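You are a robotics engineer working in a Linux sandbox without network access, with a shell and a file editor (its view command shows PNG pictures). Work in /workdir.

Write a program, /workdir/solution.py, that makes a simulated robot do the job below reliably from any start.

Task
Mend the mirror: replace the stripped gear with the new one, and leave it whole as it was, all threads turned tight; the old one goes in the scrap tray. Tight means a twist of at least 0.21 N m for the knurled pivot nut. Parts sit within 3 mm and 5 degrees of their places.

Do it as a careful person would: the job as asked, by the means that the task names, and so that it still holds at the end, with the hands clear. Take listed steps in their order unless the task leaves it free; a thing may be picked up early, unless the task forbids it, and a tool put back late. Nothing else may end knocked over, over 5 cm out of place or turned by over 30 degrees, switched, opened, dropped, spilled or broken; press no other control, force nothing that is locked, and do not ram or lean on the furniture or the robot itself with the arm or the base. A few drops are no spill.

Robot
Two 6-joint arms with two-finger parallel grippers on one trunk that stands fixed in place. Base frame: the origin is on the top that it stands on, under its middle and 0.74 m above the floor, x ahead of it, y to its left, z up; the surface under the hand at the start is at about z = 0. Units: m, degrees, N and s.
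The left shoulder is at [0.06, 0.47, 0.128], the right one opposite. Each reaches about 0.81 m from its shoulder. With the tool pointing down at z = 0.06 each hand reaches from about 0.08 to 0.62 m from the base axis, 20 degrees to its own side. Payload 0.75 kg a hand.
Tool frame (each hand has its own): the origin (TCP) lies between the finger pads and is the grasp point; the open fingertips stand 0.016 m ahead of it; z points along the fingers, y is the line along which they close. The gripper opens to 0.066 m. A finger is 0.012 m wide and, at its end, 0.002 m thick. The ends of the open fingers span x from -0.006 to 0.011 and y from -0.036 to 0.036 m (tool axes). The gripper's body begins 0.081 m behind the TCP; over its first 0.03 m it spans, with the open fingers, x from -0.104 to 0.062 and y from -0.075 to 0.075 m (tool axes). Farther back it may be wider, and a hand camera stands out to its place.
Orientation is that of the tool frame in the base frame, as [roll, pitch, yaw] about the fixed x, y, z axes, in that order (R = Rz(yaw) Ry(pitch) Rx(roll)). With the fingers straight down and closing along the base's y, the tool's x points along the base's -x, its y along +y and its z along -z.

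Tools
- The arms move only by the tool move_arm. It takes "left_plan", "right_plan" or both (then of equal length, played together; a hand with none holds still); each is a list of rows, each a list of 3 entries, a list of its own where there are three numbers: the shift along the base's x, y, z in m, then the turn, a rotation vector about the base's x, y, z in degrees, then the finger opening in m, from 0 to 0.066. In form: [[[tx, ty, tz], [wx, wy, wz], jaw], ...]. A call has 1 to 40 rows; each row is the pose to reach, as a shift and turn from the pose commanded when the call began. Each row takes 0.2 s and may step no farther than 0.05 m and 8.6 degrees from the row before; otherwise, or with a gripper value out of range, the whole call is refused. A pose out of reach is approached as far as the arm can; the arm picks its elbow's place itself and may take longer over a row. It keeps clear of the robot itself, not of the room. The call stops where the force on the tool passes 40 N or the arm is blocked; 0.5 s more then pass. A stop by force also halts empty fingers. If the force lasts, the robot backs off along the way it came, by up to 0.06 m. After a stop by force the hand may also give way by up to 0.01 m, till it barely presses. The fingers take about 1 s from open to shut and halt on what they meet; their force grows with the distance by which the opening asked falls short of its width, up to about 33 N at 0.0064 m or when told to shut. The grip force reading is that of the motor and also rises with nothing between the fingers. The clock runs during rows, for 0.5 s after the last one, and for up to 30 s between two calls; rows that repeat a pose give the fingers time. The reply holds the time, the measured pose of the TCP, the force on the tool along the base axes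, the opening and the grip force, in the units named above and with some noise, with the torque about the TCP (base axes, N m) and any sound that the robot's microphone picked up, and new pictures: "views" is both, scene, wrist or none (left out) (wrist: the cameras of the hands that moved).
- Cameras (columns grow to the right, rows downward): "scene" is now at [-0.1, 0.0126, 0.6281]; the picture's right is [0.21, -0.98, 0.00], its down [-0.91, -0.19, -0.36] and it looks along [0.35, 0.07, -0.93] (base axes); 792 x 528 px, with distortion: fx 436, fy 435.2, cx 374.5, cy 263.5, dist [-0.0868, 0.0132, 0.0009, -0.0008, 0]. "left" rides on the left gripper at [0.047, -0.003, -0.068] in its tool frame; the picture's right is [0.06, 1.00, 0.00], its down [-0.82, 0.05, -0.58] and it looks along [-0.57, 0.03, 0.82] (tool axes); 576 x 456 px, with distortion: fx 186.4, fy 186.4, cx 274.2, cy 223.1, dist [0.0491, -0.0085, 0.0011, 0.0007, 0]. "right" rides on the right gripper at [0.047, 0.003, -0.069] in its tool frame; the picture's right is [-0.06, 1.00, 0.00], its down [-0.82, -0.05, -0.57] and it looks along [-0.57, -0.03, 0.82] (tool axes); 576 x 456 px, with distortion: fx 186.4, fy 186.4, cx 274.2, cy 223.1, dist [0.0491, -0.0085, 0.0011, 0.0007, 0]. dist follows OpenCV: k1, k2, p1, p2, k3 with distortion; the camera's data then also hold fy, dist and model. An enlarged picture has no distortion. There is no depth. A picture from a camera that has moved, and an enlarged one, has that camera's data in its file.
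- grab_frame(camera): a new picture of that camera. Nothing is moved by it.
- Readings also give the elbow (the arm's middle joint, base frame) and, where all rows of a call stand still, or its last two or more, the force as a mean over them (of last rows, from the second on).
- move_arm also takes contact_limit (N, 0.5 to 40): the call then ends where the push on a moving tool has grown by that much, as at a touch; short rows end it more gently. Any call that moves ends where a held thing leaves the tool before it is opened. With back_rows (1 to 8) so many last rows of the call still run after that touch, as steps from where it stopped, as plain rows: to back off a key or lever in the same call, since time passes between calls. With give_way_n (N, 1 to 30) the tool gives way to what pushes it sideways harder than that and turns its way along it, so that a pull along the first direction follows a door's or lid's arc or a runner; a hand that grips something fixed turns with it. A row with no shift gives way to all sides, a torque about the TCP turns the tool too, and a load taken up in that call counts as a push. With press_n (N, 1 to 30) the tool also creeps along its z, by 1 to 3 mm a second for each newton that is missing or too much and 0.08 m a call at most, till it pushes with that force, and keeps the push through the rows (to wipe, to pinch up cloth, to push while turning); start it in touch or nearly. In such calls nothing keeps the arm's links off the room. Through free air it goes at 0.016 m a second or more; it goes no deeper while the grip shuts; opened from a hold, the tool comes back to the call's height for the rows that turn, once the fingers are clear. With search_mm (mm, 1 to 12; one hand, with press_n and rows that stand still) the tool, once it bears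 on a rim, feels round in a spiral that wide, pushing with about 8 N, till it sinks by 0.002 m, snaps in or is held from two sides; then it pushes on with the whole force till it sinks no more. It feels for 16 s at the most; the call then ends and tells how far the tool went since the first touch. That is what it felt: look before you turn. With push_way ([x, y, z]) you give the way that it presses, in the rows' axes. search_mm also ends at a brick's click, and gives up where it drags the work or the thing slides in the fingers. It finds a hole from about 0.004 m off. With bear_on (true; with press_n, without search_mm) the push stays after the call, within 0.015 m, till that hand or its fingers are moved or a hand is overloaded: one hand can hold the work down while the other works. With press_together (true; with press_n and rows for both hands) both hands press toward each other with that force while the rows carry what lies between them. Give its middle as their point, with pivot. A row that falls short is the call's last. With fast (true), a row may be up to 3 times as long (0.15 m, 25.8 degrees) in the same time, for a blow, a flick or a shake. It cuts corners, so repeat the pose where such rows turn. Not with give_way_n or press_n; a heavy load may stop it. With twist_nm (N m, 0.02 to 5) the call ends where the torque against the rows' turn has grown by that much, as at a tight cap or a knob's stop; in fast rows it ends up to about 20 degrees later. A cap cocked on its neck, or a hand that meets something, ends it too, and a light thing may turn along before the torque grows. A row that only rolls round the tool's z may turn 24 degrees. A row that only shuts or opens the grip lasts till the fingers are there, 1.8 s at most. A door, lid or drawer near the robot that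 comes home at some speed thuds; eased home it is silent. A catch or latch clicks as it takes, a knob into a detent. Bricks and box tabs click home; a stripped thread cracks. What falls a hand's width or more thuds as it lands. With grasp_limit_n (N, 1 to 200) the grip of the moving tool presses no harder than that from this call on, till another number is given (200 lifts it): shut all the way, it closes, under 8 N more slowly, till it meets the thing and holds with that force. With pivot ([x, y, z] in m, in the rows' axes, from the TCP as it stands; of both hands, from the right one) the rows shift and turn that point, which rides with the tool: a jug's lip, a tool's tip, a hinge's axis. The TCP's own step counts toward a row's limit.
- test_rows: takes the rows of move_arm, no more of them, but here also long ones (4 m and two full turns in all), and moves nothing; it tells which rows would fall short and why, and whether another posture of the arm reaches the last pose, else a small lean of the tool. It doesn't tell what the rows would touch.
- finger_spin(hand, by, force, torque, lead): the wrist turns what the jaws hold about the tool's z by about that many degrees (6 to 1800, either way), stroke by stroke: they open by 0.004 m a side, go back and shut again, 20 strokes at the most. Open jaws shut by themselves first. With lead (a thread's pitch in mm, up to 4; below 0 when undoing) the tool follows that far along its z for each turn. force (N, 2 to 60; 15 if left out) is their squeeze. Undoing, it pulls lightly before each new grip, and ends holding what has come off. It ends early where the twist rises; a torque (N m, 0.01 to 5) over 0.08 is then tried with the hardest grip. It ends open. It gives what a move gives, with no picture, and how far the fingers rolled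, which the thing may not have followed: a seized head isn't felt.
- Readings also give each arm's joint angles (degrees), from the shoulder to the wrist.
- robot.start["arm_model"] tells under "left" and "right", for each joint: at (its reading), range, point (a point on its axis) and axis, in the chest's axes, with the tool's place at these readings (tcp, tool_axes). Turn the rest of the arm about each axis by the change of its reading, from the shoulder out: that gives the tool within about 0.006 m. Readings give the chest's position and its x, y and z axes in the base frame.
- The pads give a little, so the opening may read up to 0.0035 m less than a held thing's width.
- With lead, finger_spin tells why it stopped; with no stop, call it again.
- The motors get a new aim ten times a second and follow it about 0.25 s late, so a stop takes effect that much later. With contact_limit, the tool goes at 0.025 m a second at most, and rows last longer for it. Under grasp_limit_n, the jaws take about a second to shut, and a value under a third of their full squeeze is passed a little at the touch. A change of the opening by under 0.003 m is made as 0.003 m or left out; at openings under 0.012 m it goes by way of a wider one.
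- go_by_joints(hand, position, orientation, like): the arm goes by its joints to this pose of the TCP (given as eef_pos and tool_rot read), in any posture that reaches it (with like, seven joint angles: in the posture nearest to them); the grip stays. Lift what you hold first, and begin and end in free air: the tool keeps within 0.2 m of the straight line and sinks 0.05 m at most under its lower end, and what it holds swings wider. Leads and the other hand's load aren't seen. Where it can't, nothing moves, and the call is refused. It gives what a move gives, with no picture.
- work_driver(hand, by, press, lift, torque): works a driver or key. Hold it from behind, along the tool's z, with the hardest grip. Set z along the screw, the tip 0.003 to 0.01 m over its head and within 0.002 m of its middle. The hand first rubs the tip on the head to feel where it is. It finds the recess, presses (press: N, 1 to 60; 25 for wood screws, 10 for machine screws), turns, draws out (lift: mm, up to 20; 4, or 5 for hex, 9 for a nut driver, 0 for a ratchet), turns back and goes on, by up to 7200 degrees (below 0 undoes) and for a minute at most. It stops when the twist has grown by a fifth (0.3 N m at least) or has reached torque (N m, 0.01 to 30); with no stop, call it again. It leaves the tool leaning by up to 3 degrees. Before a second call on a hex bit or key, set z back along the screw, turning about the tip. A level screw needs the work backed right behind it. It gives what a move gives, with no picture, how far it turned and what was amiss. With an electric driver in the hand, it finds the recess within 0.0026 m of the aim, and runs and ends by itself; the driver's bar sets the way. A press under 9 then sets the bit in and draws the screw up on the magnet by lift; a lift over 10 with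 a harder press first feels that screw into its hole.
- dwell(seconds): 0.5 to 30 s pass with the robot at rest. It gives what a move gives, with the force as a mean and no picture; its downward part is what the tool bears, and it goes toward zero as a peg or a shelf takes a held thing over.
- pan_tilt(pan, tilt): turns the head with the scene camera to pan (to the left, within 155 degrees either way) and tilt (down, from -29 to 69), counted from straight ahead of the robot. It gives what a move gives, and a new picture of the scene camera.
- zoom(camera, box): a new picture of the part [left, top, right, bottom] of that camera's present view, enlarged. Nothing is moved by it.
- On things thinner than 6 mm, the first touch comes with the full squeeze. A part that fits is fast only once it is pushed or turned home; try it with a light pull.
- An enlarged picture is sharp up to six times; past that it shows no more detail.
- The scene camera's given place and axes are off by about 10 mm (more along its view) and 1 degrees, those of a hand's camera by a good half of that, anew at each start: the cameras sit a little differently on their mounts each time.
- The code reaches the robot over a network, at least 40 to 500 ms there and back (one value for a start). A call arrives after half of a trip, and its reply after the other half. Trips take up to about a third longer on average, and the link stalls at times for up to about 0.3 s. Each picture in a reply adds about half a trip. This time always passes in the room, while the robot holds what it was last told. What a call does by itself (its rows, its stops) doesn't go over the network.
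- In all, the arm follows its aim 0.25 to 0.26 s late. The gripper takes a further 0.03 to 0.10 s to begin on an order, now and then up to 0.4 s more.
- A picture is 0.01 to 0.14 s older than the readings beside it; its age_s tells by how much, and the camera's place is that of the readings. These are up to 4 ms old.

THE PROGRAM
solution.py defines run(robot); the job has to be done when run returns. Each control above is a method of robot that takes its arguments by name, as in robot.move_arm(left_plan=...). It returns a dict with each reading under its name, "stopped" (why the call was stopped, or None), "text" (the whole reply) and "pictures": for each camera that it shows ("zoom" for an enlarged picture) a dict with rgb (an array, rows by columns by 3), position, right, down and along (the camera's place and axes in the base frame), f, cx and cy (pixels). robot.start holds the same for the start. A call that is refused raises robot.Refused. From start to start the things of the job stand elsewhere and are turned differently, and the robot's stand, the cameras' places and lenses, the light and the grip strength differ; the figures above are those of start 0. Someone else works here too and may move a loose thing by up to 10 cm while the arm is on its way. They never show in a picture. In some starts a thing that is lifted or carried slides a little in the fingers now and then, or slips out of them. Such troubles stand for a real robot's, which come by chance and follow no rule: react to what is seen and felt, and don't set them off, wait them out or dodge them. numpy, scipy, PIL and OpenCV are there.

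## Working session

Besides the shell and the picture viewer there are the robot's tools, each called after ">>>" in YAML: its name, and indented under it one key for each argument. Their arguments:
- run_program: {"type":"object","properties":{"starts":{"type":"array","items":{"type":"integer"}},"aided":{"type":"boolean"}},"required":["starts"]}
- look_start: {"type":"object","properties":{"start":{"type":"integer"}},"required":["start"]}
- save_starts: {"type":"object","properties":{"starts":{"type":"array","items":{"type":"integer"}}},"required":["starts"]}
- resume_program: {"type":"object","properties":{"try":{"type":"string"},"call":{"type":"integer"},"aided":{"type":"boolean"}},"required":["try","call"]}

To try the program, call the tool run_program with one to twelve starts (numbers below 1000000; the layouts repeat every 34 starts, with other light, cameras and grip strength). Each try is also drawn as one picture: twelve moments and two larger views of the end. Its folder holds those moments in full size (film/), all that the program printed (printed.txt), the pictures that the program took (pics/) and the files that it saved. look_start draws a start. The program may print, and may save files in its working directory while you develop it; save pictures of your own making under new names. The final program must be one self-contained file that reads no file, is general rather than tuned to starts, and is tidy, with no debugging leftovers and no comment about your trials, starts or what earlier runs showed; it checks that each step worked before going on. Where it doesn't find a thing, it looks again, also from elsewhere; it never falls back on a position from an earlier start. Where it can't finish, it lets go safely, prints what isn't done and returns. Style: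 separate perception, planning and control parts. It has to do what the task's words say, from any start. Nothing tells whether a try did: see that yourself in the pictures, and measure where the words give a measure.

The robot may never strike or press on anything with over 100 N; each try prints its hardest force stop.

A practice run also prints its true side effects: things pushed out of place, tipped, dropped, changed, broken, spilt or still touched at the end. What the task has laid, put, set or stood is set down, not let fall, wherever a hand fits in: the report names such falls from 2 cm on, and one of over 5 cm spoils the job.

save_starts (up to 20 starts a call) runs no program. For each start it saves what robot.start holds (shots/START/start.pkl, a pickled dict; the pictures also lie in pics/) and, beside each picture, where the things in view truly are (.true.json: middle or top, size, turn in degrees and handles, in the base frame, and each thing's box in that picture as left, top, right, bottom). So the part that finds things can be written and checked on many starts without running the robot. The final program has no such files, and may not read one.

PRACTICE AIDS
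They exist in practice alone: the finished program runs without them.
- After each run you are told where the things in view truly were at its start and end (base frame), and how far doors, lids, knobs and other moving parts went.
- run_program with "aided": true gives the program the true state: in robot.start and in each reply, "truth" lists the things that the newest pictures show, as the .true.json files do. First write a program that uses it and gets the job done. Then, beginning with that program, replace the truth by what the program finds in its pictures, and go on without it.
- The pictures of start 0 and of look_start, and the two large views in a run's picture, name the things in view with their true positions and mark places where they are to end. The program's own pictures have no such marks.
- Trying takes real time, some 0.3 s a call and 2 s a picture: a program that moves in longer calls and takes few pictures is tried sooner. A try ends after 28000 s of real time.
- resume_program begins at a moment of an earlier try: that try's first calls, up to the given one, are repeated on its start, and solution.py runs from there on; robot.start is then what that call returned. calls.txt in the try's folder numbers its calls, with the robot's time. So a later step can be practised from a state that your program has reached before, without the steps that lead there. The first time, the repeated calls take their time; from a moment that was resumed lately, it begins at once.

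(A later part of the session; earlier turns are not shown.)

```bash
cd /workdir && wc -l src/*.py && cat build.sh
```

```text
   312 src/a_base.py
   154 src/b_things.py
   241 src/c1_edges.py
   222 src/c2_models.py
   130 src/c3_scene.py
    58 src/d1_paths.py
   315 src/d2_plans.py
   197 src/e1_arm.py
   160 src/e2_hand.py
   158 src/f1_lookout.py
   156 src/f2_porter.py
   203 src/f3_fitter.py
   138 src/g_repair.py
  2444 total
#!/bin/sh
# usage: build.sh [extra dev files...]  -> solution.py
cat src/*.py "$@" > solution.py
```

```bash
cd /workdir && cat src/a_base.py src/b_things.py
```

```text
"""Replace the stripped gear in a door mirror's fold drive.

The drive is a stack on a post (gear, thrust ring, spring, knurled nut) under a cover.
The arm on the post's side takes the stack apart and builds it up again with the new
gear; the old gear goes to the scrap tray, by way of the other arm where that is needed.

Parts of this file: geometry, the things, perception, planning, control, the job.
Units are metres, radians and newtons. Poses are 4 x 4 matrices.
"""
from contextlib import suppress
from copy import copy
from dataclasses import dataclass
from functools import partial
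from itertools import product

import cv2
import numpy as np
from scipy import ndimage
from scipy.optimize import least_squares
from scipy.spatial import Delaunay
from scipy.spatial.transform import Rotation


class Trouble(Exception):
    """A step could not be done."""


# ======================================================================================
# Geometry
# ======================================================================================

DEG = np.pi / 180
UP = np.array([0.0, 0.0, 1.0])


def turn(vector):
    """Rotation matrix of a rotation vector."""
    return cv2.Rodrigues(np.array(vector, float))[0]


def turn_vector(matrix):
    return Rotation.from_matrix(matrix).as_rotvec()


def about_z(angle):
    c, s = np.cos(angle), np.sin(angle)
    return np.array([[c, -s, 0], [s, c, 0], [0, 0, 1]])


def about_y(angle):
    c, s = np.cos(angle), np.sin(angle)
    return np.array([[c, 0, s], [0, 1, 0], [-s, 0, c]])


def pose(position=(0, 0, 0), axes=None):
    result = np.eye(4)
    result[:3, 3] = position
    if axes is not None:
        result[:3, :3] = axes
    return result


def inverse(frame):
    return pose(-frame[:3, :3].T @ frame[:3, 3], frame[:3, :3].T)


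def place(frame, points):
    """Points given in a frame, seen from outside it."""
    return np.asarray(points, float) @ frame[:3, :3].T + frame[:3, 3]


def shifted(frame, shift):
    return pose(shift) @ frame


def raised(frame, height):
    return shifted(frame, height * UP)


def nudged(frame, step):
    """The frame turned about its origin by step[:3] and shifted by step[3:]."""
    return pose(frame[:3, 3] + step[3:], turn(step[:3]) @ frame[:3, :3])


def spun(frame, angle, pivot):
    """The frame turned about the vertical through one of its own points."""
    middle = place(frame, pivot)
    return upright(middle, angle) @ shifted(frame, -middle)


def difference(frame, other):
    """The step that nudges the other frame onto this one."""
    return np.r_[turn_vector(frame[:3, :3] @ other[:3, :3].T), frame[:3, 3] - other[:3, 3]]


def upright(position, heading=0.0):
    return pose(position, about_z(heading))


def hanging(position, heading):
    """Tool pose with the fingers straight down and the tool's x along the heading."""
    return pose(position, about_z(heading) @ np.diag([1.0, -1.0, -1.0]))


def heading_of(frame):
    return np.arctan2(frame[1, 0], frame[0, 0])


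def levelled(frame):
    """The frame stood upright on the table."""
    return upright(frame[:3, 3] * [1, 1, 0], heading_of(frame))


def tilt_of(frame):
    """Angle between the frame's z axis and the vertical, up or down."""
    return np.arccos(min(1.0, abs(frame[2, 2])))


def is_upright(frame):
    return frame[2, 2] > 0.7


def plumb_axis(frame):
    """Which of the frame's axes is nearest to the vertical, and whether it points up (1) or down (-1)."""
    axis = int(np.argmax(abs(frame[2, :3])))
    return axis, np.sign(frame[2, axis])


def squared(frame):
    """The frame's axes, turned the least that makes one of them vertical."""
    axis, side = plumb_axis(frame)
    nearest = side * frame[:3, axis]
    return turn(unit(np.cross(nearest, UP)) * np.arccos(min(1.0, nearest[2]))) @ frame[:3, :3]


def unit(vectors):
    return vectors / np.maximum(np.linalg.norm(vectors, axis=-1, keepdims=True), 1e-12)


def length(vector):
    return float(np.linalg.norm(vector))


def grid(*axes):
    return np.stack(np.meshgrid(*axes, indexing="ij"), -1).reshape(-1, len(axes))


def rounded(points, radius):
    """Points on a ball round each of these points."""
    return (np.asarray(points)[:, None] + radius * unit(grid(*[[-1.0, 0.0, 1.0]] * 3))).reshape(-1, 3)


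class Kinematics:
    """One arm's chain: base, shoulder, elbow, forearm roll, wrist pitch, tool roll."""

    UPPER_ARM, FOREARM, HAND, CRANK = 0.3059, 0.300, 0.1997, 11.25 * DEG
    LOW = np.array([-170, -100, 20, -170, 12, -170]) * DEG
    HIGH = np.array([170, 68, 172, 170, 123, 170]) * DEG

    def __init__(self, side):
        self.shoulder = np.array([0.06, 0.47 * side, 0.128])

    def links(self, joints):
        """The elbow, the wrist and the tool's pose at these joint angles."""
        base = about_z(joints[0])
        forearm = base @ about_y(joints[1] + joints[2])
        axes = forearm @ about_z(joints[3]) @ about_y(joints[4]) @ about_z(joints[5])
        elbow = self.shoulder + self.UPPER_ARM * (base @ about_y(joints[1] + self.CRANK))[:, 2]
        wrist = elbow + self.FOREARM * forearm[:, 2]
        return elbow, wrist, pose(wrist + self.HAND * axes[:, 2], axes)

    def tool(self, joints):
        return self.links(joints)[2]

    def joints(self, tool):
        """Joint angles for a tool pose, elbow up; the arm is stretched if it is too far."""
        upper, fore = self.UPPER_ARM, self.FOREARM
        wrist = tool[:3, 3] - self.HAND * tool[:3, 2] - self.shoulder
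        bend = np.arccos(np.clip((wrist @ wrist - upper**2 - fore**2) / (2 * upper * fore), -1, 1))
        lean = (np.arctan2(np.hypot(*wrist[:2]), wrist[2])
                - np.arctan2(fore * np.sin(bend), upper + fore * np.cos(bend)))
        base = np.arctan2(wrist[1], wrist[0])
        rest = (about_z(base) @ about_y(lean + bend)).T @ tool[:3, :3]
        return np.array([base, lean - self.CRANK, bend + self.CRANK,
                         np.arctan2(rest[1, 2], rest[0, 2]), np.arccos(np.clip(rest[2, 2], -1, 1)),
                         np.arctan2(rest[2, 1], -rest[2, 0])])

    def allows(self, joints):
        return bool(np.all(joints > self.LOW) and np.all(joints < self.HIGH))


class Solid:
    """A box, or an upright cylinder, about the origin of its frame."""

    def __init__(self, frame, half, round_=False, bevel=0.0):
        self.frame, self.half, self.round, self.bevel = frame, np.array(half, float), round_, bevel

    @classmethod
    def box(cls, low, high, bevel=0.0):
        low, high = np.array(low, float), np.array(high, float)
        return cls(pose((low + high) / 2), (high - low) / 2, bevel=bevel)

    @classmethod
    def drum(cls, x, y, radius, bottom, top):
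        return cls(pose([x, y, (bottom + top) / 2]), [radius, radius, (top - bottom) / 2], True)

    def moved(self, frame):
        return Solid(frame @ self.frame, self.half, self.round, self.bevel)

    def grown(self, margin):
        return Solid(self.frame, self.half + margin, self.round, self.bevel)

    @property
    def top(self):
        return self.frame[2, 3] + abs(self.frame[2, :3]) @ self.half

    @property
    def corners(self):
        """Points whose convex hull is the solid."""
        if self.round:
            ends = [circle(self.half[0], height, 16)[:, :3] for height in (-self.half[2], self.half[2])]
            return place(self.frame, np.vstack(ends))
        core = grid(*np.c_[self.bevel - self.half, self.half - self.bevel])
        return place(self.frame, rounded(core, self.bevel))

    def distance(self, points):
        """Distance of each point from the surface, below zero inside."""
        local = (points - self.frame[:3, 3]) @ self.frame[:3, :3]
        if self.round:
            over = np.stack([np.hypot(local[..., 0], local[..., 1]), abs(local[..., 2])], -1)
            over = over - self.half[1:]
        else:
            over = abs(local) - self.half + self.bevel
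        outside = np.linalg.norm(np.maximum(over, 0), axis=-1)
        return outside + np.minimum(over.max(-1), 0) - self.bevel

    def hides(self, eye, points, slack=0.0012):
        """Whether the solid stands between the eye and each point."""
        start = place(inverse(self.frame), eye)
        way = (points - eye) @ self.frame[:3, :3]
        way = np.where(abs(way) < 1e-9, 1e-9, way)
        near, far = (-self.half - start) / way, (self.half - start) / way
        enter, leave = np.minimum(near, far).max(1), np.maximum(near, far).min(1)
        if self.round:
            a, b = (way[:, :2] ** 2).sum(1), way[:, :2] @ start[:2]
            root = np.sqrt(np.maximum(b * b - a * (start[:2] @ start[:2] - self.half[0] ** 2), 0))
            enter, leave = np.maximum(enter, (-b - root) / a), np.minimum(leave, (-b + root) / a)
        return (enter < np.minimum(leave, 1 - slack / np.linalg.norm(way, axis=1))) & (leave > 0)


# An outline is an array with one row per edge sample: the point, the edge's direction
# and a shade. Seen along the edge from the camera's side, shade 1 means darker on the
# left, -1 darker on the right, and 0 that it may be either.

def segment(start, end, count, shade=0):
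    start, end = np.array(start, float), np.array(end, float)
    share = (np.arange(count)[:, None] + 0.5) / count
    return np.c_[start + share * (end - start), np.tile(unit(end - start), (count, 1)),
                 np.full(count, shade)]


def circle(radius, height, count, shade=0, middle=(0.0, 0.0)):
    angle = np.arange(count) * 2 * np.pi / count
    cos, sin, flat = np.cos(angle), np.sin(angle), np.zeros(count)
    return np.c_[middle[0] + radius * cos, middle[1] + radius * sin, flat + height,
                 -sin, cos, flat, flat + shade]


def polygon(corners, spacing, shade=0, trim=0.0):
    """The sides of a closed polygon, leaving out a length at each corner."""
    corners = np.array(corners, float)
    sides = []
    for start, end in zip(corners, np.roll(corners, -1, 0)):
        cut = trim * unit(end - start)
        count = max(1, round((length(end - start) - 2 * trim) / spacing))
        sides.append(segment(start + cut, end - cut, count, shade))
    return np.vstack(sides)


def rectangle(x0, x1, half_y, height, spacing, shade=0, trim=0.0):
    corners = [(x0, -half_y, height), (x1, -half_y, height), (x1, half_y, height), (x0, half_y, height)]
    return polygon(corners, spacing, shade, trim)


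def moved_outline(frame, outline):
    return np.c_[place(frame, outline[:, :3]), outline[:, 3:6] @ frame[:3, :3].T, outline[:, 6]]


def box_outline(box, eye, spacing, shade=1, creases=False):
    """The silhouette of a box with rounded edges, and its creases if they are wanted."""
    viewer, core, edges = place(inverse(box.frame), eye), box.half - box.bevel, []
    for along, first, second in ((0, 1, 2), (1, 2, 0), (2, 0, 1)):
        for signs in ((1, 1), (1, -1), (-1, 1), (-1, -1)):
            corner, run = np.zeros(3), np.zeros(3)
            corner[[first, second]], run[along] = core[[first, second]] * signs, core[along]
            facing = viewer[[first, second]] * signs > box.half[[first, second]]
            count = max(1, round(2 * core[along] / spacing))
            if facing[0] != facing[1]:
                outward = unit(np.cross(run, viewer - corner))
                if outward @ corner < 0:
                    outward, run = -outward, -run
                corner = corner + box.bevel * outward
                edges.append(segment(corner - run, corner + run, count, shade))
            elif facing[0] and creases:
                edges.append(segment(corner - run, corner + run, max(1, count // 2)))
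    return moved_outline(box.frame, np.vstack(edges))


def unhidden(outline, eye, solids):
    hidden = np.any([solid.hides(eye, outline[:, :3]) for solid in solids], 0)
    return outline[~hidden]


# ======================================================================================
# The things
# ======================================================================================

# The fingers, in the tool frame. They taper toward their tips, which touch first.
WIDE_OPEN = 0.066
TIP_AHEAD, TIP_NEAR, TIP_FAR, TIP_THICKNESS = 0.016, 0.0087, -0.0011, 0.0019
FINGER_BACK = np.array([-0.362, 0.1016, -1.0])
FINGER_RIDGE = np.array([0.2024, 0.44, -1.0])


def finger_corners(gap, depth):
    """Corners of the cross-section of the finger on the +y side, this far behind its tip."""
    far, inner = TIP_FAR + depth * FINGER_BACK[0], gap / 2 + depth * FINGER_BACK[1]
    near, outer = TIP_NEAR + depth * FINGER_RIDGE[0], gap / 2 + TIP_THICKNESS + depth * FINGER_RIDGE[1]
    return np.array([[x, y, TIP_AHEAD - depth] for x in (far, near) for y in (inner, outer)])


def hand_points(gap):
    """Points on the fingers, the gripper's body and the camera."""
    fingers = [finger_corners(gap, depth) * [1, side, 1] for side in (-1, 1) for depth in np.arange(0, 0.09, 0.008)]
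    back = [-0.081, -0.11, -0.14]
    return np.vstack([*fingers,
                      grid([0.035, 0.066], [-0.024, 0.0, 0.024], [-0.056, -0.08]),
                      grid([-0.036, 0.0, 0.036], np.linspace(-0.076, 0.076, 7), back),
                      grid(np.linspace(-0.104, 0.068, 8), [-0.034, 0.0, 0.034], back)])


ARM_RADIUS = 0.042
ROBOT_BODY = (Solid.drum(0.0, 0.0, 0.054, 0.0, 0.05), Solid.drum(0.0, 0.0, 0.040, 0.0, 0.11),
              Solid.drum(-0.005, 0.0, 0.032, 0.0, 0.7),
              *(Solid.drum(0.06, y, radius, 0.0, top)
                for y in (-0.47, 0.47) for radius, top in ((0.108, 0.022), (0.088, 0.06), (0.066, 0.17))),
              *(Solid.box([-0.14, y - 0.06, 0.0], [0.0, y + 0.06, 0.11]) for y in (-0.47, 0.47)))

# The scrap tray. Its frame lies on the table under its middle, x along its length.
TRAY = Solid.box([-0.065, -0.050, 0.0], [0.065, 0.050, 0.028])
TRAY_FLOOR = 0.004
TRAY_BOTTOM = Solid.box([-0.065, -0.050, 0.0], [0.065, 0.050, TRAY_FLOOR])
TRAY_WALLS = (*(Solid.box([x - 0.002, -0.050, 0.0], [x + 0.002, 0.050, 0.028]) for x in (-0.063, 0.063)),
              *(Solid.box([-0.065, y - 0.002, 0.0], [0.065, y + 0.002, 0.028]) for y in (-0.048, 0.048)))

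# The board with the repair leaflet. Its frame lies under the middle of its front edge, x toward its back.
BOARD_LEAN = 27 * DEG
BOARD = (Solid.box([-0.008, -0.22, 0.0], [0.04, 0.22, 0.305]).moved(pose(axes=about_y(BOARD_LEAN))),
         Solid.box([0.07, -0.22, 0.0], [0.20, 0.22, 0.14]))

# The mirror on its plate. Its frame lies on the table under the post, x toward the mirror's head.
PLATE = Solid.box([-0.110, -0.062, 0.0], [0.1003, 0.062, 0.011])
BRACKET = Solid.box([-0.096, -0.058, 0.011], [-0.084, 0.058, 0.078])
SAIL = Solid.box([-0.084, -0.050, 0.011], [-0.064, 0.055, 0.080])
STALK = Solid.box([-0.070, -0.032, 0.011], [0.060, 0.032, 0.052])
CARRIER = Solid.box([-0.031, -0.0291, 0.052], [0.085, 0.0291, 0.0594])
RIM = Solid.box([-0.0247, -0.0246, 0.0594], [0.0535, 0.0246, 0.0668])
MOTOR = Solid.drum(0.0413, 0.0, 0.010, 0.06, 0.096)
HEAD = Solid.box([0.070, -0.038, 0.048], [0.275, 0.040, 0.170], bevel=0.02)
BOLTS = grid([-0.050, 0.085], [-0.049, 0.049], [0.015])
POST_TOP, POST_RADIUS, SHANK_TOP, SHANK_RADIUS = 0.1316, 0.0053, 0.111, 0.008
SHANK = Solid.drum(0.0, 0.0, SHANK_RADIUS, 0.06, SHANK_TOP)
THREAD = Solid.drum(0.0, 0.0, POST_RADIUS - 0.0003, 0.06, POST_TOP)
MIRROR_BODY = (PLATE, BRACKET, SAIL, STALK, CARRIER, RIM, MOTOR, HEAD, SHANK, THREAD)


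@dataclass(frozen=True, eq=False)
class Part:
    """A part of the drive. Its frame lies in the middle of its underside, z up.

    radius is half of its width in the grip, seat its height when mounted, and grip_height
    where the fingertips take it. likeness is the share of its outline that shows as edges
    in a good picture; rims are the circles at its top, as radius and depth.
    """
    name: str
    radius: float
    height: float
    seat: float
    grip_height: float
    likeness: float
    rims: tuple = ()
    teeth: int = 0

    @property
    def body(self):
        if self is COVER:
            return Solid.box([-0.043, -0.028, 0.0], [0.043, 0.028, self.height], bevel=0.0045)
        return Solid.drum(0.0, 0.0, self.radius, 0.0, self.height)

    @property
    def points(self):
        """Points round its top and bottom edges."""
        if self is COVER:
            return grid(np.linspace(-0.043, 0.043, 5), [-0.028, 0.028], [0.0, self.height / 2, self.height])
        return np.vstack([circle(self.radius, height, 12)[:, :3] for height in (0.0, self.height)])

    @property
    def middle(self):
        return self.height / 2 * UP

    @property
    def phases(self):
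        """The turns at which its outline has to be tried."""
        return np.arange(4) * np.pi / 2 / self.teeth if self.teeth else [0.0]

    @property
    def opening(self):
        """How far the fingers open to pass it."""
        return min(WIDE_OPEN, 2 * self.radius + 0.018)

    @property
    def parting(self):
        """How far the fingers open to let go of it."""
        return min(WIDE_OPEN, 2 * self.radius + 0.009)

    @property
    def flip(self):
        """Its pose when it is turned over where it stands; all but the cover are the same either way up."""
        return pose(self.height * UP, np.diag([1.0, -1.0, -1.0]))

    @property
    def stances(self):
        """The axes with which it can rest, from upright to the farthest from that."""
        if self is COVER:
            return [*(about_y(angle * DEG) for angle in (0, 90, -90, 180)), turn([np.pi / 2, 0, 0])]
        return [np.eye(3), about_y(np.pi / 2)]

    @property
    def mounted(self):
        """Its pose in the mirror's frame."""
        return pose([0.016 if self is COVER else 0.0, 0.0, self.seat])

    def heights(self, frame):
        """How high its lowest and its highest point are at a pose."""
        heights = place(frame, self.points)[:, 2]
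        return heights.min(), heights.max()

    def resting(self, spot, axes):
        """Its pose when it rests on a spot with these axes."""
        frame = pose(spot - axes @ self.middle, axes)
        return raised(frame, spot[2] - self.heights(frame)[0])

    def is_pinched(self, grip):
        """Whether, at this pose in the tool's frame, it is held by a wall rather than across its width."""
        return self is COVER and abs(grip[1, 0]) > 0.7


OLD_GEAR = Part("stripped gear", 0.020, 0.015, 0.068, 0.005, 0.80, ((0.0091, 0.0),), 24)
NEW_GEAR = Part("new gear", 0.020, 0.015, 0.068, 0.005, 0.92, ((0.0091, 0.0),), 24)
RING = Part("thrust ring", 0.018, 0.010, 0.083, 0.003, 0.85,
            ((0.018, 0.0007), (0.0173, 0.0), (0.0095, 0.0), (0.0082, 0.001)))
SPRING = Part("pivot spring", 0.014, 0.024, 0.093, 0.011, 0.88, ((0.0138, 0.0015), (0.0108, 0.0015)))
NUT = Part("pivot nut", 0.016, 0.014, 0.1168, 0.003, 0.85,
           ((0.016, 0.0005), (0.0155, 0.0), (0.0072, 0.0), (0.0063, 0.0009)))
COVER = Part("drive cover", 0.028, 0.078, 0.0622, 0.050, 0.98)
COVER_WALL = 0.003
```

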